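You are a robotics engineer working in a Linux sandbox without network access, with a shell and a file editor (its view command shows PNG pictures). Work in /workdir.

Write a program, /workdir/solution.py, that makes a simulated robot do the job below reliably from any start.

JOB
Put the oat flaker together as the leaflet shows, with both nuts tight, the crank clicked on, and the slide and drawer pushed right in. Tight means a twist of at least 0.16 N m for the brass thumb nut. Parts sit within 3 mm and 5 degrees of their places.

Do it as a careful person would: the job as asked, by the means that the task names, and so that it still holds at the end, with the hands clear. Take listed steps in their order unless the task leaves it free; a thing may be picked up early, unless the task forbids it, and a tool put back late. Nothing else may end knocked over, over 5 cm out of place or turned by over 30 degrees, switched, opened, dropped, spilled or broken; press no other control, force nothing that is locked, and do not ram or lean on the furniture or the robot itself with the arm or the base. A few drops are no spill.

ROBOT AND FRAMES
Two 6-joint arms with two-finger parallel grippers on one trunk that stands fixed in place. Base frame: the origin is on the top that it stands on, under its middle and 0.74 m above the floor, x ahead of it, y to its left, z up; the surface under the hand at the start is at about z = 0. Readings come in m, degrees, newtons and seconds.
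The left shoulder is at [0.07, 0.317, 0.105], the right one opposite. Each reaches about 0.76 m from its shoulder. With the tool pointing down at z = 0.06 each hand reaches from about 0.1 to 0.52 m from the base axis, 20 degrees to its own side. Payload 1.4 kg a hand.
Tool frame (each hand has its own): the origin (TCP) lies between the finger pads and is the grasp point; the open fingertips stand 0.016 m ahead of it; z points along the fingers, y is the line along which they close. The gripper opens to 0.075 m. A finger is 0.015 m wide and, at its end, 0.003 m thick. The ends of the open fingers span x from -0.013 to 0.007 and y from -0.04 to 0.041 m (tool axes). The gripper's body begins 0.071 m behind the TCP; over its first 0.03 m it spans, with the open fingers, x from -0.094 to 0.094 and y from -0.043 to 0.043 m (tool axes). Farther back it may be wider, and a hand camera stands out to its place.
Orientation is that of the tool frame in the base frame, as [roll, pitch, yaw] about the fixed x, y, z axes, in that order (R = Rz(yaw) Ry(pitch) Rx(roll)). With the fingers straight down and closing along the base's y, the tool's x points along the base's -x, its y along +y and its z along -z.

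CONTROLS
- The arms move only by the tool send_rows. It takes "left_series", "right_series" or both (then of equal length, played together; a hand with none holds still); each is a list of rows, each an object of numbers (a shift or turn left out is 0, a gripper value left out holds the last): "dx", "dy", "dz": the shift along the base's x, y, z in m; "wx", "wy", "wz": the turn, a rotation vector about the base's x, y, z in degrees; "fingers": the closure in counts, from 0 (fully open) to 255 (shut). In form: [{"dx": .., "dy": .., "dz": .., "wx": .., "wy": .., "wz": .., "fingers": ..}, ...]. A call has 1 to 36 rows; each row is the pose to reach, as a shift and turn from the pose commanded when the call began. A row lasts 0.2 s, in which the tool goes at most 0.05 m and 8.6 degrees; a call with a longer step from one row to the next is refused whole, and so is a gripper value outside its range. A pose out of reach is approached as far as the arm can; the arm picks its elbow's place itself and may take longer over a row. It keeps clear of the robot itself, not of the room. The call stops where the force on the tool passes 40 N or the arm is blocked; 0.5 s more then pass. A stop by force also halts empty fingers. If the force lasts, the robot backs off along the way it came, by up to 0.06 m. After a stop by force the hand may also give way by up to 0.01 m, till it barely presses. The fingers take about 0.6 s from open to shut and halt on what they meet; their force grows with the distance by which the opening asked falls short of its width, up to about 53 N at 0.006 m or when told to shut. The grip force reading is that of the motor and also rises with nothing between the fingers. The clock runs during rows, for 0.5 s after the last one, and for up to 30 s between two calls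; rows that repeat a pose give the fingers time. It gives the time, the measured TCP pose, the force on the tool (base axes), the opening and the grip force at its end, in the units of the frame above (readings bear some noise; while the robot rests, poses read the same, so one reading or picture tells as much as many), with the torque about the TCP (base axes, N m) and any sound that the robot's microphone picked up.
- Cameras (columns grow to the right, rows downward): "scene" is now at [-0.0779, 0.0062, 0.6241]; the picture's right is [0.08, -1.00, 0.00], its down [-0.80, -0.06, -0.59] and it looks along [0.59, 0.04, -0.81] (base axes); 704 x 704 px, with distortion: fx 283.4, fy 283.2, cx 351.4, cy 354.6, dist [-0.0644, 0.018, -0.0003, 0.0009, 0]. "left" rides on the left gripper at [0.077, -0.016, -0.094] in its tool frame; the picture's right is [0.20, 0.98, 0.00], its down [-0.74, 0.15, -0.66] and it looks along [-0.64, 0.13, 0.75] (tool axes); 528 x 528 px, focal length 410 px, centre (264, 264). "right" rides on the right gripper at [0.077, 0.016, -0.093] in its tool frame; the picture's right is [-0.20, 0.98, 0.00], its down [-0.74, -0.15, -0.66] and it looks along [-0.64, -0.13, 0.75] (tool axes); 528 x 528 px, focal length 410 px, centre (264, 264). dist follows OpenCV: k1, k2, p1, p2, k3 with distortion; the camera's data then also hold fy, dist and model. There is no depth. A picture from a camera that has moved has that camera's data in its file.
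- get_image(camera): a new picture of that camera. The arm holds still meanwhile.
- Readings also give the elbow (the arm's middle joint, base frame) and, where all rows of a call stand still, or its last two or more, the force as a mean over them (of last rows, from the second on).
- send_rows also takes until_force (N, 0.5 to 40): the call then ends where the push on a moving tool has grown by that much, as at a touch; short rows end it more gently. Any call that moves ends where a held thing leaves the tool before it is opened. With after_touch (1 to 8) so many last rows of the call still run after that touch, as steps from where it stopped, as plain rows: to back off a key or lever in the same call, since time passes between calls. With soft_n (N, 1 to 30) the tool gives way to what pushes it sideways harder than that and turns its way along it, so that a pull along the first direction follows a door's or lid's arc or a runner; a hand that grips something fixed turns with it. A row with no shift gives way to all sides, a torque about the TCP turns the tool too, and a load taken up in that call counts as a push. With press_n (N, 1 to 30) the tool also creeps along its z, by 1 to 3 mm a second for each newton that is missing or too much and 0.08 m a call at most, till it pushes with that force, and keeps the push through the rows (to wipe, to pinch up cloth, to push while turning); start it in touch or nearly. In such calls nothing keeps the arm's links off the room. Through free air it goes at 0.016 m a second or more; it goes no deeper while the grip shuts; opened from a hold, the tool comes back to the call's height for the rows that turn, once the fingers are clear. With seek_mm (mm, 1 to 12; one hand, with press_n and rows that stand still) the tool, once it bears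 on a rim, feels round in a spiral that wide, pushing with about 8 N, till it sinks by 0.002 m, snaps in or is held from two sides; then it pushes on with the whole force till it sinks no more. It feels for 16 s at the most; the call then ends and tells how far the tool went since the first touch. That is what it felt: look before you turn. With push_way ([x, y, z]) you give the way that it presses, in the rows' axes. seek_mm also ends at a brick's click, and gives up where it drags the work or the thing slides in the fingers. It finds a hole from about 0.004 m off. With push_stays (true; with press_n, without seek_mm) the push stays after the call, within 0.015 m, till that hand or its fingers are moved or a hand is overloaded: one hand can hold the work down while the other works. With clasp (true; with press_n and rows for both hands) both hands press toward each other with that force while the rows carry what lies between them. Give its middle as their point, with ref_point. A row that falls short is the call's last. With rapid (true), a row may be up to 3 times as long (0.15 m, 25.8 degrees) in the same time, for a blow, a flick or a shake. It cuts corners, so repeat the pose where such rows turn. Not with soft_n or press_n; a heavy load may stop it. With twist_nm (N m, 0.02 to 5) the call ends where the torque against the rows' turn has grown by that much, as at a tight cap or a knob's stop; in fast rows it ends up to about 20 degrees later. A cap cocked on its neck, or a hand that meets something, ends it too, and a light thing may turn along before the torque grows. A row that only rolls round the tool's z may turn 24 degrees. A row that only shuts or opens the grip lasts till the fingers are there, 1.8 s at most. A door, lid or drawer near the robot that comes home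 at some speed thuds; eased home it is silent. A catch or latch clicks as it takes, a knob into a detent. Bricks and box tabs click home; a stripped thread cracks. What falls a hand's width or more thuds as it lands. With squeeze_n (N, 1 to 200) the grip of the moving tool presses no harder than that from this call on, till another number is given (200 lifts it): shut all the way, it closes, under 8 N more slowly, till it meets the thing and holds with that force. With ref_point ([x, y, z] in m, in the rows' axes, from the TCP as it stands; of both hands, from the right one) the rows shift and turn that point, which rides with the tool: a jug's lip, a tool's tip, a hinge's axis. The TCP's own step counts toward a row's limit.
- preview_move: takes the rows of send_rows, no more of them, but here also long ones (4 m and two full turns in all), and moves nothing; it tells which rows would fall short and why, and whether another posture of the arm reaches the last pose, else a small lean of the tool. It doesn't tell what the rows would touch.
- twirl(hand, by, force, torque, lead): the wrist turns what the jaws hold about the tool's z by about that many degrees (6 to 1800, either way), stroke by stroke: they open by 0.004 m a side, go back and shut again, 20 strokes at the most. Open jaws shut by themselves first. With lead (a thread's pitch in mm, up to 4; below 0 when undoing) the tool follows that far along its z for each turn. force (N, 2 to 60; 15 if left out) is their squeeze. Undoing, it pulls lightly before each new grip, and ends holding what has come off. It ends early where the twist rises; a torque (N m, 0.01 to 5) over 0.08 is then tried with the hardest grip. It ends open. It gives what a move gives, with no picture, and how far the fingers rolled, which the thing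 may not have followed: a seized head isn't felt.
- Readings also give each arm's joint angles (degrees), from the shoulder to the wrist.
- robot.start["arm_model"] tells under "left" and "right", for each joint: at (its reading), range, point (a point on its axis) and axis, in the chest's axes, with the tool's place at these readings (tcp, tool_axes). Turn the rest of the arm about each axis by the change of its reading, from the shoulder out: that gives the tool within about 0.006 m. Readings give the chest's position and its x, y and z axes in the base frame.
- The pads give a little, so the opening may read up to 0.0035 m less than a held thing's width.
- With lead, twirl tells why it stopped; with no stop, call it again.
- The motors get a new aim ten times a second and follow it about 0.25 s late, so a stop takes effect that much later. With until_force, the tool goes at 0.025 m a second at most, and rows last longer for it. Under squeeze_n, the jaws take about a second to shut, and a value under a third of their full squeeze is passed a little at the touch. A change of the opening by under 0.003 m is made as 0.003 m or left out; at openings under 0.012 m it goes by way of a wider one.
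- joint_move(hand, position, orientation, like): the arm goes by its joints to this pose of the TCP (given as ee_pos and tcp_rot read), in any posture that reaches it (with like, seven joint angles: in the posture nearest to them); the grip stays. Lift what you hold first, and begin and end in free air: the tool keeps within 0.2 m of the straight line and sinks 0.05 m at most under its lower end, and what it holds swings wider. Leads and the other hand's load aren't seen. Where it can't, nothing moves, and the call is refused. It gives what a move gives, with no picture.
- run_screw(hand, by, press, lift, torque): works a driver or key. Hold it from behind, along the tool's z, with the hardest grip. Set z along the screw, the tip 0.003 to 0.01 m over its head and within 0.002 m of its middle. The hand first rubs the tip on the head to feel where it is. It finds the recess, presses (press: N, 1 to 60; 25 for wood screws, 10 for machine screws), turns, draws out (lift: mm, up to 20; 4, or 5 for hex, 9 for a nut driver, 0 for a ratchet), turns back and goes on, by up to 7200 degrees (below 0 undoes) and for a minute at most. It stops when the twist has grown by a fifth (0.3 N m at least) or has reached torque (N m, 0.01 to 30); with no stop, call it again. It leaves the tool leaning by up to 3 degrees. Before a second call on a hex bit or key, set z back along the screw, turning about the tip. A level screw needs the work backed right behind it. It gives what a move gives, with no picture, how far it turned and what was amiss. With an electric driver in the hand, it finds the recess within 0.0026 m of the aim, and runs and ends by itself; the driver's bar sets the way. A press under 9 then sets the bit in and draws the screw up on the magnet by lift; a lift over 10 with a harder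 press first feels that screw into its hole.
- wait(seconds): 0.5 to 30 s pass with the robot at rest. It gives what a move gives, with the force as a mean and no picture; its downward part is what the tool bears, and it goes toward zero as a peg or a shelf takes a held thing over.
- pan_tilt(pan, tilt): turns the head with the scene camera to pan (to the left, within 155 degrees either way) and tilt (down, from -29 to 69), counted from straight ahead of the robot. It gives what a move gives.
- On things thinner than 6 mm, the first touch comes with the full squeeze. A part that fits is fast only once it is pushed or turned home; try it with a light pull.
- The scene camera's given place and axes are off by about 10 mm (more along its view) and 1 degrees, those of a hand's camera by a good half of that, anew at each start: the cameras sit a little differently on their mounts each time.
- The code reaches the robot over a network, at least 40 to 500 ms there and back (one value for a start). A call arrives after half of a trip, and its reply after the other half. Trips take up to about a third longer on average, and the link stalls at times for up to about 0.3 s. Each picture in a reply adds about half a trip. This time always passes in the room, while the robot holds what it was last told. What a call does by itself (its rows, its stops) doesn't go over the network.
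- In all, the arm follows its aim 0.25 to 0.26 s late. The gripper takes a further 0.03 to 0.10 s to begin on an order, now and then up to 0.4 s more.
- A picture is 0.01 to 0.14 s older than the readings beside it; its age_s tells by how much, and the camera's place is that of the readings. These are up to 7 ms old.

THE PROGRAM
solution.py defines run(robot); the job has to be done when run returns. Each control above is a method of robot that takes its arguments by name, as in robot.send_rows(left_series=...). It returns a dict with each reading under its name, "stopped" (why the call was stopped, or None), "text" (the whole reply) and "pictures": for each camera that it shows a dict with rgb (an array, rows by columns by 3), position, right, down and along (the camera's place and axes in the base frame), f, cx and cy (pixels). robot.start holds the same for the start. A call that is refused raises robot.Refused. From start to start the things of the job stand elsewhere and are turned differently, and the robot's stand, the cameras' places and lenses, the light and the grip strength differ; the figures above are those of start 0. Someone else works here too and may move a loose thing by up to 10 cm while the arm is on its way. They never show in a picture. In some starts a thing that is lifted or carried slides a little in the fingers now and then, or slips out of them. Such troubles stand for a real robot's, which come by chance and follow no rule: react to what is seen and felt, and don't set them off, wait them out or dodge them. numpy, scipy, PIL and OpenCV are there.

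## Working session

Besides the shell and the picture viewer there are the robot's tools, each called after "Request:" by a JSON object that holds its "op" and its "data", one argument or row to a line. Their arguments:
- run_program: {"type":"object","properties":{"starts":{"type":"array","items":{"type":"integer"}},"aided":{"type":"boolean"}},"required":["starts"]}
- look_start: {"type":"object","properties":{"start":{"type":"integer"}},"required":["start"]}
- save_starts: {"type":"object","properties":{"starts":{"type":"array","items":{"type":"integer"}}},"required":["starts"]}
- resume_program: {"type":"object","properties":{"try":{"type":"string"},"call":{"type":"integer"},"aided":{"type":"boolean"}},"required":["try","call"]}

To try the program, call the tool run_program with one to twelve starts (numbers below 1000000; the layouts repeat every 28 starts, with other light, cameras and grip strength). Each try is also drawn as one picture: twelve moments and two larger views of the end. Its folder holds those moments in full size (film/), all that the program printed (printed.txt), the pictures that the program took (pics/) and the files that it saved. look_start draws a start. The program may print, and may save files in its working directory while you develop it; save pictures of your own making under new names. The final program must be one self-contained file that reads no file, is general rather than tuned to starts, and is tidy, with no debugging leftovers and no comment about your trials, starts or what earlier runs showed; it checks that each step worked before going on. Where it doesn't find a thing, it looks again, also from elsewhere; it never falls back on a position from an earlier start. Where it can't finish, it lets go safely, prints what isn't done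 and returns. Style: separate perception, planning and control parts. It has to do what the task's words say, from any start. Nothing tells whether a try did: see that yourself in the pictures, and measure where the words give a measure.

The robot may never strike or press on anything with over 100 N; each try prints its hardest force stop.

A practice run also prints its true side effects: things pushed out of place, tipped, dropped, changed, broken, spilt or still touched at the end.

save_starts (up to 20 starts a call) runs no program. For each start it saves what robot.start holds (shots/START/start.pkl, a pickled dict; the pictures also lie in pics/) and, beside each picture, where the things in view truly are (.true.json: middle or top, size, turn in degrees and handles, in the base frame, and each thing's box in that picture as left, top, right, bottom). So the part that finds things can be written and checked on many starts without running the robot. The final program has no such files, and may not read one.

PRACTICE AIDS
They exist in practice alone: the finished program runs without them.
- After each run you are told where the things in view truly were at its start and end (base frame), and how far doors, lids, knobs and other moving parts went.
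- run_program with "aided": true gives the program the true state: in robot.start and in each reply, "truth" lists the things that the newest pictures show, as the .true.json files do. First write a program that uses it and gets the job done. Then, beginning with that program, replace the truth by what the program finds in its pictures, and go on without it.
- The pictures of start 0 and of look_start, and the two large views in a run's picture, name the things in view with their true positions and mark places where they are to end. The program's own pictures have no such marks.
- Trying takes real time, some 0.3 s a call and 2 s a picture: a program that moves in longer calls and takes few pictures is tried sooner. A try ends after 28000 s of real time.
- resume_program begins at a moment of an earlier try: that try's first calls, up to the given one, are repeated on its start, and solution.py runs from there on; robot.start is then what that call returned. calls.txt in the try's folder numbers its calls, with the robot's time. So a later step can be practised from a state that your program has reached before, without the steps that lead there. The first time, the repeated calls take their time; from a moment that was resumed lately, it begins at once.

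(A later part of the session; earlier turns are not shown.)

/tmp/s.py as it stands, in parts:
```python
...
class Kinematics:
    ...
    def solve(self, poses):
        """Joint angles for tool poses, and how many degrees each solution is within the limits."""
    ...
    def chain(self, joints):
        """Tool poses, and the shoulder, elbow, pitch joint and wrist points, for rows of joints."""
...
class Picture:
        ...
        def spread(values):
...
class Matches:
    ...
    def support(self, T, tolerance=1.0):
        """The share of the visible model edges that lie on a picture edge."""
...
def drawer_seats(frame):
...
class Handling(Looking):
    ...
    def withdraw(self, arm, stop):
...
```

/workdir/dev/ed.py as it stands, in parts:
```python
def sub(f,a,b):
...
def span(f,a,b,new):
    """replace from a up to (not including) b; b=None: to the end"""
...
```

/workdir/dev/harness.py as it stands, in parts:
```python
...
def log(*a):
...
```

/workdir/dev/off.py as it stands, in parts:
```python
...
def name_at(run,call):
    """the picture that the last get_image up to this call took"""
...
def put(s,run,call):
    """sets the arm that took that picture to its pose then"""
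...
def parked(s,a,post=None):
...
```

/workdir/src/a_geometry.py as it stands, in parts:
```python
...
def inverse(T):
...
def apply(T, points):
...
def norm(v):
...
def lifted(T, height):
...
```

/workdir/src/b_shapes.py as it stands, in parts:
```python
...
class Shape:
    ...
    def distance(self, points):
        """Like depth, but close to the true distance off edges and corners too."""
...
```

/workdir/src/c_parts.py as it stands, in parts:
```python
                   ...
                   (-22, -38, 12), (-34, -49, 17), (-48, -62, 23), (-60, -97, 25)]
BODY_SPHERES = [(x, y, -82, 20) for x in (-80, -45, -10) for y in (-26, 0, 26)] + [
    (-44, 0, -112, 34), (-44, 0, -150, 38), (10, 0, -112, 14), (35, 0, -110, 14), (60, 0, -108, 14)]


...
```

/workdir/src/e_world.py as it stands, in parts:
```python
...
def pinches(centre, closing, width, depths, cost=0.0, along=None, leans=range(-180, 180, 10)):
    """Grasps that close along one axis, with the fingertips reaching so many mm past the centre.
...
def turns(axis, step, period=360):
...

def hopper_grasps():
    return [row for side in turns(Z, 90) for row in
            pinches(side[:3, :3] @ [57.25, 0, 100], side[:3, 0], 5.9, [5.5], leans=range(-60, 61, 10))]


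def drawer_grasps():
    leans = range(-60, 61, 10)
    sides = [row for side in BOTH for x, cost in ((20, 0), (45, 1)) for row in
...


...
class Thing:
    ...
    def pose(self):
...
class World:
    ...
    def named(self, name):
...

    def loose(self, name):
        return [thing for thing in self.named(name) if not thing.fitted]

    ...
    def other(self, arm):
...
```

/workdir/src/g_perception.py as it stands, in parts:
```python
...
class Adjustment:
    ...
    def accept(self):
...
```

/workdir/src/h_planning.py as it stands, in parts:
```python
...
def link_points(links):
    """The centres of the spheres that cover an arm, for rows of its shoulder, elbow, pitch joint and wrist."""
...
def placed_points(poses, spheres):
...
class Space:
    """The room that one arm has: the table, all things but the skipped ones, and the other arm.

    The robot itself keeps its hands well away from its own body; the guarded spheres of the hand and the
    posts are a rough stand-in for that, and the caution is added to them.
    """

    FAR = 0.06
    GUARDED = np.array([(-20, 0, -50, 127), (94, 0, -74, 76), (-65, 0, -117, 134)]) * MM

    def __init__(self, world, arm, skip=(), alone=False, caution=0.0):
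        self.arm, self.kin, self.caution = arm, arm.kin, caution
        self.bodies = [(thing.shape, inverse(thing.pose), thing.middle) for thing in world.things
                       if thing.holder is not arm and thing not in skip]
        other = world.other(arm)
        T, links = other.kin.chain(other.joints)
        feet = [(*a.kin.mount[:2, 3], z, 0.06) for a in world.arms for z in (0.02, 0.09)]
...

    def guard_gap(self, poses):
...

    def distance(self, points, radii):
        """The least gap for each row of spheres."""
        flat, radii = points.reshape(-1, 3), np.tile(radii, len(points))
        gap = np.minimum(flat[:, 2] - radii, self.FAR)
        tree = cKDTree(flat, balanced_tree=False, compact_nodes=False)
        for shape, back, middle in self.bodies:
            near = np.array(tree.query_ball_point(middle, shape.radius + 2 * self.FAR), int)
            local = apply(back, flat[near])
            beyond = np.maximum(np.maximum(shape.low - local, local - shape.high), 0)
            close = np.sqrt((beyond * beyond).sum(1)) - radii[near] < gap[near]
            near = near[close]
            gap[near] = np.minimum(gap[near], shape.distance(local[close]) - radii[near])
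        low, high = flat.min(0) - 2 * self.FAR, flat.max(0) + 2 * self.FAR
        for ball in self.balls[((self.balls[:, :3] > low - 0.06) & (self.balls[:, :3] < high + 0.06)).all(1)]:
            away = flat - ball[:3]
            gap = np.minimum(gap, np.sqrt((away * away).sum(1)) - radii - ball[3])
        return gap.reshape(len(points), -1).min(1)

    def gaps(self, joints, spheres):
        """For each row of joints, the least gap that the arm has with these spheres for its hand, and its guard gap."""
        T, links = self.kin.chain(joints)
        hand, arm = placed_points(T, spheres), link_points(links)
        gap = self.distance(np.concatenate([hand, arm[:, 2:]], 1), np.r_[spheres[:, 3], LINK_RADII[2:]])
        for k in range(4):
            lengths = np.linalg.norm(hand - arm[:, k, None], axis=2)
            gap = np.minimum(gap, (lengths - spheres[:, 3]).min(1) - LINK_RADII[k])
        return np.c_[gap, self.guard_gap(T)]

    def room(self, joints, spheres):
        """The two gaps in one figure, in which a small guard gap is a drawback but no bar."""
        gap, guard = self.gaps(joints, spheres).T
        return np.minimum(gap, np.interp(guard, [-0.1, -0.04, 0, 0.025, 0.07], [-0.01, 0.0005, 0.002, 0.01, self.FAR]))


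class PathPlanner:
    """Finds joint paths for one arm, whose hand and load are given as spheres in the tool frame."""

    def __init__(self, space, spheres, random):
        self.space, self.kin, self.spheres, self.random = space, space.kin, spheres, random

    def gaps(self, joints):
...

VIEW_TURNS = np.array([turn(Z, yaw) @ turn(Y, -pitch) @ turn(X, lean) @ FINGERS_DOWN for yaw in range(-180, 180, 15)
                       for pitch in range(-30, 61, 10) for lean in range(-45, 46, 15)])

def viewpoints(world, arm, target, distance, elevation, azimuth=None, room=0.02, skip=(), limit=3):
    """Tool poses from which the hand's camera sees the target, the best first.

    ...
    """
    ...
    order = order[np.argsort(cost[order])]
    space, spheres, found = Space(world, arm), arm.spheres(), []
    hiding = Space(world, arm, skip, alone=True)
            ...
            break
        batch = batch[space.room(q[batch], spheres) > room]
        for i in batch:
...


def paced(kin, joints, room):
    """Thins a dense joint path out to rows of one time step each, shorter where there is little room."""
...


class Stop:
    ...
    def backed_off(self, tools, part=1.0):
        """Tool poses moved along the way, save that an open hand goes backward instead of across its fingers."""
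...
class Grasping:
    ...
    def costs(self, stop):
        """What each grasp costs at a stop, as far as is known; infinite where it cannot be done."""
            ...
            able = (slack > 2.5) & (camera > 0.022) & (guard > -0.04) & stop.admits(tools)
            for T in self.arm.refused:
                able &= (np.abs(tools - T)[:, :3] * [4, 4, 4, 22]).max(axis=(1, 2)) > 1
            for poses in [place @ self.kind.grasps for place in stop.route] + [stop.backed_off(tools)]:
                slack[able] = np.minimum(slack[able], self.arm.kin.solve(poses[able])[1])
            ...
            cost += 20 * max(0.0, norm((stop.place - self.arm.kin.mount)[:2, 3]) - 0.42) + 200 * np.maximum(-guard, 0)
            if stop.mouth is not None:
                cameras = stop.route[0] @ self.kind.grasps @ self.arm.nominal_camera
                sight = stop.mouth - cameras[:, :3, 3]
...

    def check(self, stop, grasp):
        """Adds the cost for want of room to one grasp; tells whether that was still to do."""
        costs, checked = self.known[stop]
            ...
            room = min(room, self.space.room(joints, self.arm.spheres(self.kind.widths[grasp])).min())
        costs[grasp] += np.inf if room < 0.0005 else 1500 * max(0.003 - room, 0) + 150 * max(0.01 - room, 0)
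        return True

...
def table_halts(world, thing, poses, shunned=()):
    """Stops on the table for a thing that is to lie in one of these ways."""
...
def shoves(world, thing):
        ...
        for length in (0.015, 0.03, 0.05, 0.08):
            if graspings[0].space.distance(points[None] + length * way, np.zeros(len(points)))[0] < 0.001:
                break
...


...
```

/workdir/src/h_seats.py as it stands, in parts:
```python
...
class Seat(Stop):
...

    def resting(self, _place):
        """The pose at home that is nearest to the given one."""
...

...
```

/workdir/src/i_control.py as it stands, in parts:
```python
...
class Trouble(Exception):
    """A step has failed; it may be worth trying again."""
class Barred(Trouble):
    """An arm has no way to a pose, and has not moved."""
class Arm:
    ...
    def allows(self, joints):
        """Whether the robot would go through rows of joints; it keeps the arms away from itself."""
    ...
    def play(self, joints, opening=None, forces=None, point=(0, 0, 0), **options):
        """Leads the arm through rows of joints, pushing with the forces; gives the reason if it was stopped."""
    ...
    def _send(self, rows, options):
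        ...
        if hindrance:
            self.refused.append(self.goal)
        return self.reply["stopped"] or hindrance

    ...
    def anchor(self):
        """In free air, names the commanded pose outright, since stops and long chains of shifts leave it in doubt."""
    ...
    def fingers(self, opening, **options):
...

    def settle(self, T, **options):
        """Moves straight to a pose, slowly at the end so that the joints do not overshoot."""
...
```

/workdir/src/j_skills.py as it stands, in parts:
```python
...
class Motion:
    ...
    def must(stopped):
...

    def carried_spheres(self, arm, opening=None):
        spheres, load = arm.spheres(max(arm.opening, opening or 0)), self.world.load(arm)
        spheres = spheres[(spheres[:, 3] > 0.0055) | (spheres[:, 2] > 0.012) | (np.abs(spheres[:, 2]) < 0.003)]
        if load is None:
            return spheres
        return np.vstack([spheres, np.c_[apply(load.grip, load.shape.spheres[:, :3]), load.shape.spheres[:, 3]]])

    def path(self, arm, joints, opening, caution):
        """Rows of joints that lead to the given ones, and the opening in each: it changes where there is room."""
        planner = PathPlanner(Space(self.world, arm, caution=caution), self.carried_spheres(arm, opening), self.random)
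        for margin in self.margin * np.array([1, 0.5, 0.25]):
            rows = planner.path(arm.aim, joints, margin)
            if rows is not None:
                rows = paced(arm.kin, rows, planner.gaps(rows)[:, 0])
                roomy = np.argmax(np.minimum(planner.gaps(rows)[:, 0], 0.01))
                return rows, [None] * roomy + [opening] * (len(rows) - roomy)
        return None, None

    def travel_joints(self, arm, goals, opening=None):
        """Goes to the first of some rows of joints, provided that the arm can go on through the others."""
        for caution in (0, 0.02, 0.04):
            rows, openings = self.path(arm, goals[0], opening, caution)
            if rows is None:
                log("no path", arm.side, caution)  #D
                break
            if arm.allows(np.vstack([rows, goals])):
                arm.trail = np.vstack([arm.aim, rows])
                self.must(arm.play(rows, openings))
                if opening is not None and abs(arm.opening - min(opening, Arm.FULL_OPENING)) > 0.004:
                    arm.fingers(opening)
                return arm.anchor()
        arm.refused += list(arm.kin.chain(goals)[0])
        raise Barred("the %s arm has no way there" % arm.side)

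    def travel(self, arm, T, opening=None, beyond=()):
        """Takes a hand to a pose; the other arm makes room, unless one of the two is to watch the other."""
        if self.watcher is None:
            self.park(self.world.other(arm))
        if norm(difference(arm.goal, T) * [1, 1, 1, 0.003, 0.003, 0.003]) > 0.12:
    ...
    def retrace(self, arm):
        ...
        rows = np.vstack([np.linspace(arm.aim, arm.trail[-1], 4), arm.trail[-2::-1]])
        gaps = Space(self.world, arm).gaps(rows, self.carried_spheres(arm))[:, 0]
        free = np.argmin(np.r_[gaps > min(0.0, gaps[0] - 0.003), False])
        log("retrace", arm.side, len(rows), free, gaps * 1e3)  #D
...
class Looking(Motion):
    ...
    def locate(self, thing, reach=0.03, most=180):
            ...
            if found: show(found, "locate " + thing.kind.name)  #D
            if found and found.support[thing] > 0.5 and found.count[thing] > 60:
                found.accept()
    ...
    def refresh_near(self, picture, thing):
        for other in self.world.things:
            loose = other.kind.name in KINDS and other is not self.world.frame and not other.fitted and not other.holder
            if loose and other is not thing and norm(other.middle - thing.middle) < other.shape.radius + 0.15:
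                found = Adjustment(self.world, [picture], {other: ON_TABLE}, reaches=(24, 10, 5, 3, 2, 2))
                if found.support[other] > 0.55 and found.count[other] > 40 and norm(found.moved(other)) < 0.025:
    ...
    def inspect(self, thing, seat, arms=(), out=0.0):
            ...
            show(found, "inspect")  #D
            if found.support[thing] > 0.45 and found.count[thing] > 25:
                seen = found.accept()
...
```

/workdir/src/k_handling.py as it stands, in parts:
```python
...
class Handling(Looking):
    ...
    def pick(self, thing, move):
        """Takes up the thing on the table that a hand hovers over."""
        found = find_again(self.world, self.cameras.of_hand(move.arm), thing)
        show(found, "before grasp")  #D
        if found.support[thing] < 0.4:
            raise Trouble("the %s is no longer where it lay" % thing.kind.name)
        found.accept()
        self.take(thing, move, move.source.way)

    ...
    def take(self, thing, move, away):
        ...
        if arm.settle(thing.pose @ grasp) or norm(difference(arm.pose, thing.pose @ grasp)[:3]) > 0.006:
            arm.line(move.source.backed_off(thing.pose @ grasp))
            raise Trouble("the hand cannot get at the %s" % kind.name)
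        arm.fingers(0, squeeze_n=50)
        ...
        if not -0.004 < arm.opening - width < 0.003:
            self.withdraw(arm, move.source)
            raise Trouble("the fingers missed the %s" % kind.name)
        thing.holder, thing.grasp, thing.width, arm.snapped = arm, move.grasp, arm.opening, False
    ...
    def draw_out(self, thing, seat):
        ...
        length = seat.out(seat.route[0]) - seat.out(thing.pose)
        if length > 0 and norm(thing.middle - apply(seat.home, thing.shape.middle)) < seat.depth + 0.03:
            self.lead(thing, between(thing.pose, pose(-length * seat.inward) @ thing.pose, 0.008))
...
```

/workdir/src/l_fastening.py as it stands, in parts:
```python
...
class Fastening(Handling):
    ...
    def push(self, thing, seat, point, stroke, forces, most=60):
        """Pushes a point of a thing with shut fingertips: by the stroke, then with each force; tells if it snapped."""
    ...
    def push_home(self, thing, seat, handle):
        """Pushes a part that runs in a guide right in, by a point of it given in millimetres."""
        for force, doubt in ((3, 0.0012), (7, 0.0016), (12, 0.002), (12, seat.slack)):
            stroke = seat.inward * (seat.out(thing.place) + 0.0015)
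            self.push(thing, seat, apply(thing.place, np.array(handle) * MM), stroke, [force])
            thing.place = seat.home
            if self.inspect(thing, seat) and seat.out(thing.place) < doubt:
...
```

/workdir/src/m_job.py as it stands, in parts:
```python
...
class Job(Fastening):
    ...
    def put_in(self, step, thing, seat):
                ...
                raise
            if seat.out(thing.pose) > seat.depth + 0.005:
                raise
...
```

```bash
cd /workdir; for d in runs/04[5-9]* runs/05*; do [ -f $d/log.txt ] && grep -E "pushed (3|7|12) |error (slide|drawer)" $d/log.txt | awk -v d=$(basename $d) 'BEGIN{printf "%s: ",d} /pushed/{printf "P%s ",$6; f=1} /error/{ if(f){gsub(/\[/,""); printf "%s %s | ",substr($6,1,2),$7}; f=0} END{print ""}'; done | grep P | tail -40
```

```text
046_start36: P12 
047_start41: P3 sl -0.15 | P3 dr -12.48 | 
047_start46: P3 sl 0.46 | P3 dr 0.55 | 
047_start66: P3 sl -0.53 | P3 dr -3.17 | 
049_start48: P3 sl 0.99 | P3 dr 0.37 | 
049_start49: P3 sl -0.2 | P3 dr 0.17 | 
049_start50: P3 sl 0.48 | P3 dr -0.05 | 
049_start51: P3 sl -1.29 | P3 dr -1.31 | 
049_start52: P3 sl -2.47 | P3 dr 0.36 | 
049_start53: P3 sl 0.06 | P3 dr 0.34 | 
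049_start54: P3 sl 0.16 | P3 dr 0.25 | 
049_start55: P3 sl -0.18 | P3 dr 0.36 | 
057_start56: P3 sl -2.37 | P3 dr 0.8 | 
057_start59: P3 sl -0.13 | P3 dr 0.31 | 
057_start62: P3 sl -0.19 | P3 dr 1.26 | 
057_start63: P3 sl -2.08 | P7 sl -1.78 | P12 sl -5.86 | P3 dr 0.67 | 
057_start70: P3 sl -0.44 | P3 dr -1.07 | 
057_start72: P3 sl 0.1 | P3 dr 0.42 | 
057_start73: P3 sl 0.33 | P3 dr 0.06 | 
057_start74: P3 sl -15.84 | P7 sl -15.42 | P12 sl -12.5 | P12 sl -9.06 | P3 sl -2.73 | P7 sl -19.07 | P12 sl -15.85 | P12 sl -16.2 | 
057_start76: P3 sl 1.22 | 
```

```bash
cd /workdir; for k in hopper slide drawer lid crank bush guard clamp nut "long roller" "short roller"; do echo -n "$k: "; cat runs/049*/log.txt runs/057*/log.txt | grep -E "fit inspect $k " | sed -E "s/.*fit inspect $k ([0-9.]+)\/([0-9]+) [a-z]+ ([0-9.]+)\/([0-9]+).*/\1 \2 \3 \4/" | python3 -c "
import sys,numpy as np
a=np.loadtxt(sys.stdin,ndmin=2); o=np.argsort(a[:,0]); print(len(a),'low:',' '.join('%.2f/%d(%.2f)'%tuple(r[:3]) for r in a[o[:7]]),'med %.2f'%np.median(a[:,0]),'base low',np.sort(a[:,2])[:3])"; done
```

```text
hopper: 23 low: 0.25/102(0.00) 0.46/173(0.79) 0.62/888(0.64) 0.66/962(0.69) 0.66/1115(0.59) 0.66/937(0.70) 0.67/992(0.76) med 0.70 base low [0.   0.59 0.64]
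slide: 58 low: 0.38/145(0.38) 0.39/156(0.26) 0.39/169(0.24) 0.40/168(0.26) 0.43/168(0.17) 0.44/122(0.38) 0.46/145(0.39) med 0.66 base low [0.17 0.21 0.23]
drawer: 30 low: 0.57/285(0.64) 0.57/284(0.65) 0.57/277(0.68) 0.58/279(0.73) 0.58/297(0.73) 0.59/451(0.60) 0.60/297(0.72) med 0.64 base low [0.6  0.63 0.64]
lid: 15 low: 0.73/481(0.80) 0.73/498(0.82) 0.73/465(0.70) 0.73/507(0.76) 0.75/499(0.75) 0.76/501(0.81) 0.78/503(0.85) med 0.79 base low [0.7  0.75 0.76]
crank: 20 low: 0.25/131(0.88) 0.25/326(0.85) 0.36/307(0.74) 0.64/222(0.77) 0.71/247(0.74) 0.74/344(0.73) 0.77/234(0.82) med 0.83 base low [0.73 0.74 0.74]
bush: 102 low: 0.00/0(0.80) 0.38/228(0.89) 0.39/229(0.89) 0.45/237(0.81) 0.56/236(0.78) 0.56/212(0.60) 0.59/56(0.82) med 0.75 base low [0.6  0.66 0.68]
guard: 36 low: 0.76/200(0.66) 0.77/161(0.79) 0.77/92(0.63) 0.77/77(0.69) 0.80/243(0.72) 0.80/57(0.73) 0.81/74(0.70) med 0.84 base low [0.61 0.63 0.66]
clamp: 34 low: 0.77/220(0.53) 0.79/229(0.49) 0.79/249(0.64) 0.80/157(0.41) 0.81/263(0.73) 0.81/232(0.68) 0.82/192(0.54) med 0.86 base low [0.41 0.49 0.51]
nut: 34 low: 0.72/138(0.53) 0.73/139(0.60) 0.74/136(0.65) 0.74/140(0.57) 0.76/137(0.61) 0.76/138(0.47) 0.77/137(0.58) med 0.82 base low [0.47 0.53 0.53]
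long roller: 18 low: 0.69/51(0.77) 0.70/49(0.78) 0.70/61(0.78) 0.74/54(0.71) 0.74/54(0.75) 0.76/46(0.74) 0.76/31(0.71) med 0.78 base low [0.71 0.71 0.72]
short roller: 18 low: 0.63/111(0.79) 0.67/93(0.84) 0.68/91(0.70) 0.70/131(0.84) 0.70/94(0.77) 0.71/83(0.81) 0.71/90(0.79) med 0.73 base low [0.7  0.77 0.79]
```

```bash
cd /workdir; cat > /tmp/e.py <<'E'
exec(open('/workdir/dev/ed.py').read())
span('h_planning','    FAR = 0.06\n','        other = world.other(arm)\n','''    FAR = 0.06
    GUARDED = np.array([(-20, 0, -50, 127), (94, 0, -74, 76), (-65, 0, -117, 134)]) * MM

    def __init__(self, world, arm, skip=(), alone=False, caution=0.0):
        self.arm, self.kin, self.caution = arm, arm.kin, caution
        self.bodies = [(thing.shape, inverse(thing.pose), thing.middle, world.is_loose(thing)) for thing in world.things
                       if thing.holder is not arm and thing not in skip]
''')
E
cat dev/ed.py; cat dev/feas.py | head -50; grep -n "spheres" src/b_shapes.py; sed -n 1,81p src/d_kinematics.py | grep -n "low\|high\|def "
```

```text
def sub(f,a,b):
    f='/workdir/src/'+[x for x in __import__('os').listdir('/workdir/src') if x.startswith(f)][0]
    s=open(f).read(); assert s.count(a)==1,(f,a,s.count(a)); open(f,'w').write(s.replace(a,b))
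def span(f,a,b,new):
    """replace from a up to (not including) b; b=None: to the end"""
    f='/workdir/src/'+[x for x in __import__('os').listdir('/workdir/src') if x.startswith(f)][0]
    s=open(f).read(); assert s.count(a)==1,(f,a,s.count(a)); i=s.index(a); j=len(s) if b is None else s.index(b,i+1); open(f,'w').write(s[:i]+new+s[j:])
"""feas.py steps [starts]: plans every move offline from the true layout"""
import os; os.chdir('/tmp')
exec(open('/workdir/dev/harness.py').read())
class R: pass
flat=lambda x,y,a: shift(x,y)@turn(Z,a)
FR=pickle.load(open('/workdir/dev/frames.pkl','rb'))
def layout(st):
    f=f'/workdir/dev/cache/lay{st}.pkl'; rb=R(); rb.start=pickle.load(open(f'/workdir/shots/{st}/start.pkl','rb')); s=Handling(rb); w=s.world
    if not os.path.exists(f):
        Stocktaking(w,s.cameras._with_hands(Picture(rb.start['pictures']['scene']))).find_all(); L=[(t.kind.name,t.place) for t in w.things if t.kind.name in ('leaflet','bowl')]
        seen=[]
        for j in glob.glob(f'/workdir/shots/{st}/pics/*.true.json'):
            seen+=[t for t in json.load(open(j))['things'] if t['name'] in NAMES and not any(t['centre']==u['centre'] for u in seen)]
        for t in seen:
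            k=KINDS[NAMES[t['name']]]; yaw=t['yaw']+90 if 'roller' not in k.name and k.name!='crank' else wrap(t['yaw'],180) if 'roller' in k.name else wrap(t['yaw'],90)
            T=k.at(np.array(t['centre']),yaw,k.lying[0]); T[2,3]+=t['centre'][2]-apply(T,k.shape.middle)[2]; L.append((k.name,T))
            for stand,mem in STANDS.items():
                if k.name==mem[0][0] and stand not in dict(L):
                    o=[u for u in seen if NAMES[u['name']]==mem[1][0] and u is not t]
                    if o: L.append((stand,flat(*(np.add(t['centre'],o[0]['centre'])/2)[:2],yaw)))
        os.makedirs('/workdir/dev/cache',exist_ok=True); pickle.dump(L,open(f,'wb')); return layout(st)
    for n,T in pickle.load(open(f,'rb')):
        if n not in ('bowl','leaflet'): w.add(n,T)
    w.add('bowl',shift(.67,-.54)); w.add('leaflet',shift(.565,.3))
    w.frame=w.add('frame',flat(*FR[st][:2,3],yaw_of(FR[st]))); w.things.append(obstacle(shift(.74),(40,100),(-900,900),(0,900)))
    for a,sg in zip(s.arms,BOTH): a.read_pose=a.nominal.tool_pose(np.array(ASIDE)*[sg,1,1,1,1,1]); a.aim=a.joints
    return s
if __name__=='__main__':
  sel=sys.argv[1].split(','); V=len(sys.argv)>2
  for st in map(int,sys.argv[2].split(',')) if V else range(28):
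    s=layout(st); w=s.world; out=[]; t0=time.time()
    for step in leaflet():
        name,seats=step.name,step.seats(w)
        th=min(w.loose(name),key=lambda t:norm(t.middle-w.frame.middle)) if w.loose(name) else None
        if sel==['all'] or name.split()[-1] in sel:
            ms=plan_moves(w,th,seats) if th else None
            out.append(name[:2]+':'+('?' if th is None else 'XX' if ms is None else ''.join(m.arm.side[0] for m in ms)))
            if V and ms: print('  ',name,[(m.arm.side,m.grasp,((m.source.place@th.kind.grasps[m.grasp])[:3,2]).round(1).tolist(),((m.target.place@th.kind.grasps[m.grasp])[:3,2]).round(1).tolist()) for m in ms])
        th=th or w.add(name,seats[0].home); th.place,th.fitted=seats[0].home,True
    print(st,'y%+.2f'%w.frame.place[1,3],' '.join(out),'%.0fs'%(time.time()-t0),flush=True)
82:    def spheres(self):
19:    def __init__(self, description, errors=np.zeros(21)):
25:        self.low, self.high = limits.min(1), limits.max(1)
26:        self.low[4], self.high[4] = 15, 165
28:    def _misreading(self, q):
38:    def solve(self, poses):
56:        margin = np.minimum(q - self.low, self.high - q).min(1)
59:    def chain(self, joints):
65:        def link(angle):
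80:    def tool_pose(self, joints):
```

```bash
cd /workdir; (python3 dev/feas.py all > /tmp/feas_old.txt 2>&1 &) ; sleep 5; sed -n 80,92p src/b_shapes.py; cat > /tmp/e.py <<'E'
exec(open('/workdir/dev/ed.py').read())
sub('h_planning','''    posts are a rough stand-in for that, and the caution is added to them.
''','''    posts are a rough stand-in for that, and the caution is added to them.  Loose things are placed less
    surely and are easily upset, so all but the fingers give them a wider berth.
''')
sub('h_planning','''        self.bodies = [(thing.shape, inverse(thing.pose), thing.middle) for thing in world.things
''','''        self.bodies = [(thing.shape, inverse(thing.pose), thing.middle, world.is_loose(thing)) for thing in world.things
''')
span('h_planning','    def distance(self, points, radii):','VIEW_TURNS =','''    def distance(self, points, radii):
        """The gaps that rows of spheres have."""
        flat, radii = points.reshape(-1, 3), np.tile(radii, len(points))
        gap, widened = np.minimum(flat[:, 2] - radii, self.FAR), radii + np.clip(0.6 * (radii - 0.005), 0, 0.006)
        tree = cKDTree(flat, balanced_tree=False, compact_nodes=False)
        for shape, back, middle, loose in self.bodies:
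            near = np.array(tree.query_ball_point(middle, shape.radius + 2 * self.FAR), int)
            local, sizes = apply(back, flat[near]), (widened if loose else radii)[near]
            beyond = np.maximum(np.maximum(shape.low - local, local - shape.high), 0)
            close = np.sqrt((beyond * beyond).sum(1)) - sizes < gap[near]
            near = near[close]
            gap[near] = np.minimum(gap[near], shape.distance(local[close]) - sizes[close])
        low, high = flat.min(0) - 2 * self.FAR, flat.max(0) + 2 * self.FAR
        for ball in self.balls[((self.balls[:, :3] > low - 0.06) & (self.balls[:, :3] < high + 0.06)).all(1)]:
            away = flat - ball[:3]
            gap = np.minimum(gap, np.sqrt((away * away).sum(1)) - radii - ball[3])
        return gap.reshape(len(points), -1)

    def shows(self, eye, target):
        """Whether nothing stands between two points."""
        line = eye + np.linspace(0, 0.88, 25)[:, None] * (target - eye)
        return self.distance(line[None], np.zeros(len(line))).min() > 0.004

    def gaps(self, joints, spheres):
        """For rows of joints: where these spheres of the hand and those of the links are, their gaps, and the guard gap."""
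        T, links = self.kin.chain(joints)
        hand, arm = placed_points(T, spheres), link_points(links)
        points = np.concatenate([hand, arm[:, 2:]], 1)
        gaps = self.distance(points, np.r_[spheres[:, 3], LINK_RADII[2:]])
        for k in range(4):
            own = np.linalg.norm(hand - arm[:, k, None], axis=2) - spheres[:, 3] - LINK_RADII[k]
            gaps[:, :len(spheres)] = np.minimum(gaps[:, :len(spheres)], own)
        return points, gaps, self.guard_gap(T)

    def room(self, joints, spheres):
        """The least gap for each row of joints; a small guard gap is a drawback but no bar."""
        _, gaps, guard = self.gaps(joints, spheres)
        return np.minimum(gaps.min(1), np.interp(guard, [-0.1, -0.04, 0, 0.025, 0.07], [-0.01, 0.0005, 0.002, 0.01, self.FAR]))


class PathPlanner:
    """Finds joint paths from a start to a goal for one arm, whose hand and load are given as spheres in the tool frame.

    Every sphere keeps the margin, save near an end of the path where it has less room than that.
    """

    WEIGHTS = np.array([1, 1, 1, 0.7, 0.6, 0.4])

    def __init__(self, space, spheres, start, goal, margin, random):
        self.space, self.kin, self.spheres, self.margin, self.random = space, space.kin, spheres, margin, random
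        self.ends = np.array([start, goal])
        self.end_points, gaps, guard = space.gaps(self.ends, spheres)
        self.end_gaps, self.end_guard = np.minimum(gaps - 0.003, gaps / 2), guard - 0.003

    def path(self):
        """Closely spaced rows of joints, or None."""
        route = self.ends if self._free(*self.ends) else self._shortest(self._via_points(), 40)
        if route is None:
            points = self._explore()
            route = None if points is None else self._shortest(points, len(points) ** 2)
        return None if route is None else np.vstack([self._line(a, b) for a, b in zip(route, route[1:])])

    def _line(self, a, b):
        return a + (b - a) * np.linspace(0, 1, int(np.abs((b - a) * self.WEIGHTS).max() / 1.5) + 2)[:, None]

    def _clear(self, rows):
        points, gaps, guard = self.space.gaps(rows, self.spheres)
        away = np.linalg.norm(points[:, None] - self.end_points, axis=3)
        needed = np.minimum(self.margin, (self.end_gaps + 0.2 * away).min(1))
        guarded = (self.end_guard + (0.2 + 8 * self.space.caution) * away[..., 0]).min(1)
        return (gaps >= needed).all(1) & (guard >= np.minimum(self.margin + 0.014, guarded))

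    def _free(self, a, b):
        rows = self._line(a, b)
        return self._clear(rows[1::5]).all() and self._clear(rows).all()

    def _within_limits(self, rows):
        return np.clip(rows, np.maximum(self.kin.low + 2, [-360, -360, 32, -360, -360, -360]), self.kin.high - 2)

    def _strewn(self, count):
        """Rows of joints about the straight line between the ends, mostly higher up."""
        along = self.ends[0] + self.random.random((count, 1)) * (self.ends[1] - self.ends[0])
        return along + self.random.normal([0, -12, -12, 0, 0, 0], [15, 15, 15, 15, 10, 10], (count, 6))

    def _via_points(self):
        found = list(self._strewn(25))
        for T in self.kin.chain(self.ends)[0]:
            ways = (-T[:3, 2], Z, -X, X, Y, -Y)
            joints, slack = self.kin.solve([pose(d * way) @ T for way in ways for d in (0.02, 0.05, 0.1)])
            found += list(joints[slack > 0])
        for q in np.linspace(*self.ends, 5):
            found += [q - [0, up, bend, 0, 0, 0] for up, bend in ((8, 8), (15, 5), (5, 20), (20, 25), (35, 10), (25, -15))]
        found = self._within_limits(found)
        return found[self._clear(found)]

    def _explore(self):
        """Grows a tree of short steps from each end till the two can be joined; gives the points on that way, or None."""
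        trees, parents = [self.ends[:1], self.ends[1:]], [[-1], [-1]]
        for side in (0, 1) * 120:
            own, other = trees[side], trees[1 - side]
            nearby = own[self.random.integers(len(own), size=16)] + self.random.normal(0, 8, (16, 6)) / self.WEIGHTS
            targets = np.vstack([self._strewn(8), nearby, other[self.random.integers(len(other), size=4)]])
            lengths, nearest = cKDTree(own * self.WEIGHTS).query(targets * self.WEIGHTS)
            reached = self._within_limits(own[nearest] + (targets - own[nearest]) * 7 / np.maximum(lengths, 7)[:, None])
            free = self._clear(reached)
            if not free.any():
                continue
            free[free] = self._clear(np.vstack(np.linspace(own[nearest[free]], reached[free], 4)[1:3])).reshape(2, -1).all(0)
            trees[side] = np.vstack([own, reached[free]])
            parents[side] += list(nearest[free])
            lengths, nearest = cKDTree(other * self.WEIGHTS).query(reached[free] * self.WEIGHTS)
            for k in np.argsort(lengths)[:2]:
                if self._free(reached[free][k], other[nearest[k]]):
                    branches = [[len(own) + k], [nearest[k]]][::1 - 2 * side]
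                    for branch, parent in zip(branches, parents):
                        while branch[-1] > 0:
                            branch.append(parent[branch[-1]])
                    return np.vstack([tree[branch] for tree, branch in zip(trees, branches)])
        return None

    def _shortest(self, points, tries):
        """The cheapest route between the ends by way of some points; edges are only tested when a route needs them."""
        nodes = np.vstack([self.ends, points])
        cost = np.linalg.norm((nodes[:, None] - nodes) * self.WEIGHTS, axis=2) + 5
        tested = set()
        for _ in range(tries):
            total, before = dijkstra(cost, indices=0, return_predecessors=True)
            if not np.isfinite(total[1]):
                return None
            route = [1]
            while route[-1] != 0:
                route.append(before[route[-1]])
            for edge in zip(route, route[1:]):
                if edge not in tested and not self._free(nodes[edge[0]], nodes[edge[1]]):
                    cost[edge] = cost[edge[::-1]] = 0
                    break
                tested.update((edge, edge[::-1]))
            else:
                return nodes[route[::-1]]
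        return None


''')
sub('h_planning','''def viewpoints(world, arm, target, distance, elevation, azimuth=None, room=0.02, skip=(), limit=3):''','''def viewpoints(world, arm, target, distance, elevation, azimuth=None, room=0.02, skip=(), limit=3):''')
sub('h_planning','space, spheres, found = Space(world, arm), arm.spheres(), []','space, spheres, found = Space(world, arm), arm.spheres(None if world.load(arm) else Arm.FULL_OPENING), []')
span('h_planning','''        batch = batch[space.room(q[batch], spheres) > room]''','''def paced''','''        found += [poses[i] for i in batch[space.room(q[batch], spheres) > room] if hiding.shows(eyes[i], target)]
    return found[:limit]


''')
sub('h_planning','''np.zeros(len(points)))[0] < 0.001''','''np.zeros(len(points))).min() < 0.001''')
sub('e_world','''    def loose(self, name):
''','''    def is_loose(self, thing):
        return thing.kind.name in KINDS and thing is not self.frame and not thing.fitted and not thing.holder

    def loose(self, name):
''')
sub('j_skills','''            loose = other.kind.name in KINDS and other is not self.world.frame and not other.fitted and not other.holder
            if loose and other is not thing and norm(other.middle - thing.middle) < other.shape.radius + 0.15:
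''','''            if self.world.is_loose(other) and 0 < norm(other.middle - thing.middle) < other.shape.radius + 0.15:
''')
sub('c_parts','''BODY_SPHERES = [(x, y, -82, 20) for x in (-80, -45, -10) for y in (-26, 0, 26)] + [
    (-44''','''BODY_SPHERES = [(x, y, -82, 20) for x in (-80, -45, -10) for y in (-26, 0, 26)] + [
    (x, 35 * side, -77, 11) for x in (-87, -62, -27) for side in BOTH] + [
    (-44''')
span('j_skills','    def carried_spheres(','    def travel(self','''    def carried_spheres(self, arm, opening=None):
        spheres, load = arm.spheres(opening), self.world.load(arm)
        spheres = spheres[(spheres[:, 3] > 0.0055) | (spheres[:, 2] > 0.012) | (np.abs(spheres[:, 2]) < 0.003)]
        if load is None:
            return spheres
        return np.vstack([spheres, np.c_[apply(load.grip, load.shape.spheres[:, :3]), load.shape.spheres[:, 3]]])

    def path(self, arm, joints, opening, caution):
        """Rows of joints that lead to the given ones with the fingers so far apart, or None."""
        space, spheres = Space(self.world, arm, caution=caution), self.carried_spheres(arm, opening)
        for margin in self.margin * np.array([1, 0.5, 0.25]):
            rows = PathPlanner(space, spheres, arm.aim, joints, margin, self.random).path()
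            if rows is not None:
                return paced(arm.kin, rows, space.gaps(rows, spheres)[1].min(1))
        return None

    def travel_joints(self, arm, goals, opening=None):
        """Goes to the first of some rows of joints, provided that the arm can go on through the others.

        The fingers go to the opening before or after that, as there is room.
        """
        space, ends = Space(self.world, arm), np.array([arm.aim, goals[0]])
        underway = max((opening, None), key=lambda each: min(*space.room(ends, arm.spheres(each)), 0.012))
        for caution in (0, 0.02, 0.04):
            rows = self.path(arm, goals[0], underway, caution)
            if rows is None:
                log("no path", arm.side, caution)  #D
                break
            if arm.allows(np.vstack([rows, goals])):
                arm.trail = np.vstack([arm.aim, rows])
                arm.spread(underway)
                self.must(arm.play(rows))
                arm.spread(opening)
                return arm.anchor()
        arm.refused += [(T, np.inf) for T in arm.kin.chain(goals)[0]]
        raise Barred("the %s arm has no way there" % arm.side)

''')
sub('j_skills','''        gaps = Space(self.world, arm).gaps(rows, self.carried_spheres(arm))[:, 0]
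''','''        gaps = Space(self.world, arm).gaps(rows, self.carried_spheres(arm))[1].min(1)
''')
sub('i_control','''    def settle(self''','''    def spread(self, opening):
        """Sets the empty fingers so far apart, unless they about are, or no opening is asked for."""
        if opening is not None and abs(self.opening - min(opening, self.FULL_OPENING)) > 0.0025:
            self.fingers(opening)

    def settle(self''')
sub('i_control','self.refused.append(self.goal)','self.refused.append((self.goal, np.inf))')
sub('h_planning','''            for T in self.arm.refused:
                able &= (np.abs(tools - T)[:, :3] * [4, 4, 4, 22]).max(axis=(1, 2)) > 1
''','')
sub('h_planning','''            if stop.mouth is not None:
                cameras''','''            for T, penalty in self.arm.refused:
                cost[(np.abs(tools - T)[:, :3] * [4, 4, 4, 22]).max(axis=(1, 2)) < 1] += penalty
            if stop.mouth is not None:
                cameras''')
sub('h_planning','''        costs[grasp] += np.inf if room < 0.0005''','''        if room > 0 and stop.mouth is None:
            eye = (stop.backed_off(tool) @ self.arm.nominal_camera)[:3, 3]
            costs[grasp] += 0 if self.space.shows(eye, apply(stop.place, self.kind.shape.middle)) else 3
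        costs[grasp] += np.inf if room < 0.0005''')
sub('h_planning','"""Adds the cost for want of room to one grasp;','"""Adds the costs for want of room and of a view to one grasp;')
# handling
sub('k_handling','''        if found.support[thing] < 0.4:
            raise Trouble("the %s is no longer where it lay" % thing.kind.name)
        found.accept()
''','''        if found.count[thing] > 20:
            if found.support[thing] < 0.4:
                move.arm.refused.append((thing.pose @ thing.kind.grasps[move.grasp], 1.0))
                raise Trouble("the %s is no longer where it lay" % thing.kind.name)
            found.accept()
''')
sub('k_handling','''"""Takes up the thing on the table that a hand hovers over."""''','''"""Takes up the thing on the table that a hand hovers over, by a last look unless it is hidden from there."""''')
sub('k_handling','''            arm.line(move.source.backed_off(thing.pose @ grasp))
''','''            arm.refused.append((thing.pose @ grasp, 4.0))
            arm.line(move.source.backed_off(thing.pose @ grasp))
''')
sub('k_handling','''            self.withdraw(arm, move.source)
''','''            arm.refused.append((thing.pose @ grasp, 2.0))
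            self.withdraw(arm, move.source)
''')
sub('k_handling','''        if length > 0 and norm(thing.middle - apply(seat.home, thing.shape.middle)) < seat.depth + 0.03:''','''        if length > 0 and seat.distance(thing) < seat.depth + 0.03:''')
sub('h_seats','''    def resting(self, _place):''','''    def distance(self, thing):
        return norm(thing.middle - apply(self.home, thing.shape.middle))

    def resting(self, _place):''')
sub('m_job','if seat.out(thing.pose) > seat.depth + 0.005:','if seat.distance(thing) > seat.depth + 0.005:')
span('e_world','def hopper_grasps','def drawer_grasps','''def hopper_grasps():
    """Pinches of the rim that stay above the funnel's slope, however they lean."""
    return [(lifted(T, 0.096 - apply(T, FINGER_OUTLINE[1:4] * MM)[:, 2].min()), width, cost) for side in turns(Z, 90)
            for T, width, cost in pinches(side[:3, :3] @ [57.25, 0, 100], side[:3, 0], 5.9, [5.5], leans=range(-60, 61, 10))]


''')
sub('j_skills','''            if found.support[thing] > 0.45 and found.count[thing] > 25:''','''            if found.support[thing] > 0.5 and found.count[thing] > 25 and found.support[seat.base] > 0.3:''')
sub('j_skills','''            if found and found.support[thing] > 0.5 and found.count[thing] > 60:''','''            if found and found.support[thing] > (0.42 if thing.kind.name in STANDS else 0.5) and found.count[thing] > 60:''')
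span('l_fastening','        for force, doubt in','            thing.place = seat.home','''        for forces, doubt in (((3, 7), 0.0016), ((7, 12), 0.002), ((7, 12), seat.slack)):
            stroke = seat.inward * (seat.out(thing.place) + 0.0015)
            self.push(thing, seat, apply(thing.place, np.array(handle) * MM), stroke, forces)
''')
E
python3 /tmp/e.py; grep -n "refused" src/*.py | cut -c1-140
```

```text
    def spheres(self):
        """Rows of x, y, z, radius that stand for the shape when it is carried."""
        points = np.vstack([self.corners, self.points])
        cells = np.round(points / np.clip(self.radius / 5, 0.008, 0.018))
        points = points[np.unique(cells, axis=0, return_index=True)[1]]
        return np.c_[points, np.zeros(len(points))]

    def _on_crease(self, points, tangents, n1, n2):
        """Drops the edge points that are buried, or that lie on a flat joint of two solids."""
        if len(points) == 0:
            return np.zeros(0, bool)
src/h_planning.py:297:            for T, penalty in self.arm.refused:
src/i_control.py:27:        self.weight, self.centre, self.refused, self.snapped = 0.0, np.zeros(3), [], False
src/i_control.py:131:            return "refused (%s)" % refusal
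src/i_control.py:134:            self.refused.append((self.goal, np.inf))
src/j_skills.py:57:        arm.refused += [(T, np.inf) for T in arm.kin.chain(goals)[0]]
src/k_handling.py:31:                move.arm.refused.append((thing.pose @ thing.kind.grasps[move.grasp], 1.0))
src/k_handling.py:48:            arm.refused.append((thing.pose @ grasp, 4.0))
src/k_handling.py:55:            arm.refused.append((thing.pose @ grasp, 2.0))
src/m_job.py:58:                self.left.refused, self.right.refused = [], []
```

```bash
cd /workdir; cat > /tmp/a.py <<'E'
exec(open('/workdir/dev/off.py').read())
run='057_start76'; s=load(run,820)
parked(s,s.left); s.right.refused=[]
a,p=put(s,run,846); d=s.world.named('drawer')[0]
a.opening=.0045
g=d.kind.grasps[33]; d.holder,d.grasp,d.width=a,33,.0045; d.grip=d.grasped=inverse(g)
def test(a,q):
    for m in (.02,.01,.005):
        t=time.process_time(); sp=Space(s.world,a); S=s.carried_spheres(a); r=PathPlanner(sp,S,a.aim,q,m,s.random).path()
        print(m,'%.1fs'%(time.process_time()-t),None if r is None else (len(r),'min %.1f'%(sp.gaps(r,S)[1].min()*1e3),'top %.2f'%a.kin.chain(r)[0][:,2,3].max(),r.min(0).round(),r.max(0).round()))
        if r is not None: break
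for st in table_halts(s.world,d,d.kind.halting):
    if norm(st.place[:2,3]-[.132,.0085])<.012:
        tool=st.route[0]@g; q,sl=a.kin.solve([tool])
        if sl>2: test(a,q[0])
a,p=put(s,run,830); g=d.kind.grasps[95]; d.grip=d.grasped=inverse(g); a.opening=.0115
for seat in drawer_seats(s.world.frame):
    q,sl=a.kin.solve([seat.route[0]@g]); print(q,sl); test(a,q[0])
s=load('057_start72',955); a=s.left; test(a,np.array(ASIDE,float))
E
python3 /tmp/a.py; cat /tmp/feas_old.txt
```

```text
0.02 4.0s (100, 'min 17.9', 'top 0.35', array([-52., -17.,  72.,  64.,  86.,  67.]), array([ 65.,  10., 118.,  81.,  94.,  85.]))
0.02 3.0s (95, 'min 22.5', 'top 0.35', array([-52., -15.,  83.,  44.,  76.,  34.]), array([ 64.,  14., 118.,  66.,  90.,  85.]))
0.02 3.2s (93, 'min 19.4', 'top 0.33', array([-52.,  -2.,  76.,  44.,  82.,  22.]), array([ 65.,  18., 118.,  67.,  92.,  85.]))
[[ 49.08 -36.89 156.18   3.62  61.13 -15.04]] [18.82]
0.02 2.5s (89, 'min 13.1', 'top 0.37', array([-48., -54., 136., -20.,  53., -19.]), array([ 59., -23., 156.,   4.,  70.,  -4.]))
[[ 36.26 -29.18 149.51  18.82  39.42 -40.15]] [24.42]
0.02 2.4s (84, 'min 13.1', 'top 0.36', array([-48., -44., 125.,  -2.,  30., -40.]), array([ 49., -23., 150.,  28.,  57., -19.]))
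0.02 2.7s (127, 'min -1.6', 'top 0.30', array([-74., -31.,  85.,  31.,  53.,   0.]), array([ 85.,  -0., 122.,  60.,  90.,  30.]))
0 y+0.04 bu:ll bu:l bu:l bu:l sh:l lo:l gu:l gu:l cl:l cl:l nu:l nu:r cr:? ho:l sl:rl dr:rr li:r 6s
1 y+0.07 bu:l bu:l bu:ll bu:r sh:l lo:l gu:l gu:l cl:l cl:? nu:l nu:l cr:rr ho:r sl:rl dr:rr li:r 7s
2 y-0.04 bu:l bu:lr bu:l bu:l sh:l lo:l gu:r gu:r cl:l cl:l nu:l nu:r cr:? ho:rl sl:r dr:rl li:r 6s
3 y+0.00 bu:l bu:r bu:l bu:l sh:l lo:l gu:l gu:l cl:l cl:l nu:l nu:r cr:? ho:r sl:rl dr:r li:r 4s
4 y+0.11 bu:ll bu:l bu:l bu:l sh:l lo:l gu:l gu:l cl:l cl:l nu:l nu:l cr:? ho:rr sl:rl dr:r li:r 5s
5 y-0.00 bu:l bu:r bu:l bu:l sh:l lo:l gu:l gu:l cl:l cl:l nu:l nu:r cr:? ho:rl sl:r dr:rr li:r 5s
```

```bash
cd /workdir; sed -n 880,897p runs/057_start76/calls.txt | tr '\n' ';'; ls runs/057_start76/pics | grep png | sort -n | tail -22 | tr '\n' ' '; ls runs/057_start76/film; cat dev/pics.py | head -20
```

```text
880 1479.2 s send_rows;881 1479.3 s preview_move;882 1481.5 s send_rows;883 1481.6 s preview_move;884 1488.0 s send_rows;885 1488.9 s joint_move;886 1490.0 s pan_tilt;887 1490.1 s get_image;888 1490.7 s preview_move;889 1497.0 s send_rows;890 1497.2 s preview_move;891 1499.8 s send_rows;892 1500.6 s joint_move;893 1500.7 s get_image;894 1501.2 s preview_move;895 1503.9 s send_rows;896 1504.0 s preview_move;897 1505.0 s send_rows;2147_left.png 2152_right.png 2158_left.png 2163_right.png 2168_left.png 2173_right.png 2180_left.png 2185_right.png 2190_left.png 2195_right.png 2201_left.png 2206_right.png 2211_left.png 2216_right.png 2222_left.png 2227_right.png 2232_left.png 2237_right.png 2244_left.png 2249_right.png 2254_left.png 2259_right.png 00_0s.png
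01_88s.png
02_236s.png
03_464s.png
04_791s.png
05_1208s.png
06_1747s.png
07_2208s.png
08_2593s.png
09_2977s.png
10_3527s.png
11_4093s.png
"""pics.py run first last [step] : sheet of raw pictures by number; prints camera places"""
import sys,glob,os,cv2,numpy as np,json
D='/workdir/runs/%s/pics/'%sys.argv[1]; a,b=int(sys.argv[2]),int(sys.argv[3]); st=int(sys.argv[4]) if len(sys.argv)>4 else 1
num=lambda f:int(os.path.basename(f).split('_')[0])
fs=[f for f in sorted(glob.glob(D+'*.png'),key=num) if a<=num(f)<=b][::st][:40]
cols=8 if len(fs)>24 else 6 if len(fs)>12 else 4; size=1600//cols; ims=[]
for f in fs:
    im=cv2.imread(f); im=im if 'scene' in f else im[::-1,::-1]
    im=cv2.resize(im,(size,size),interpolation=cv2.INTER_AREA); cv2.putText(im,os.path.basename(f)[:-4],(4,16),0,.5,(0,255,255),1); ims.append(im)
while len(ims)%cols: ims.append(np.zeros_like(ims[0]))
cv2.imwrite('/workdir/view/a.png',np.vstack([np.hstack(ims[i:i+cols]) for i in range(0,len(ims),cols)]))
print(len(fs))
```

```bash
cd /workdir; cat > /tmp/a.py <<'E'
exec(open('/workdir/dev/off.py').read())
run='057_start76'; n=name_at(run,887); print(n)
im=cv2.imread(f'/workdir/runs/{run}/pics/{n}.png'); f=cv2.imread(f'/workdir/runs/{run}/film/07_2208s.png'); print(f.shape)
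f=cv2.resize(f,(int(f.shape[1]*704/f.shape[0]),704)); cv2.imwrite('/workdir/view/a.png',np.hstack([im,f]))
E
python3 /tmp/a.py
```

```text
946_scene
(400, 640, 3)
```

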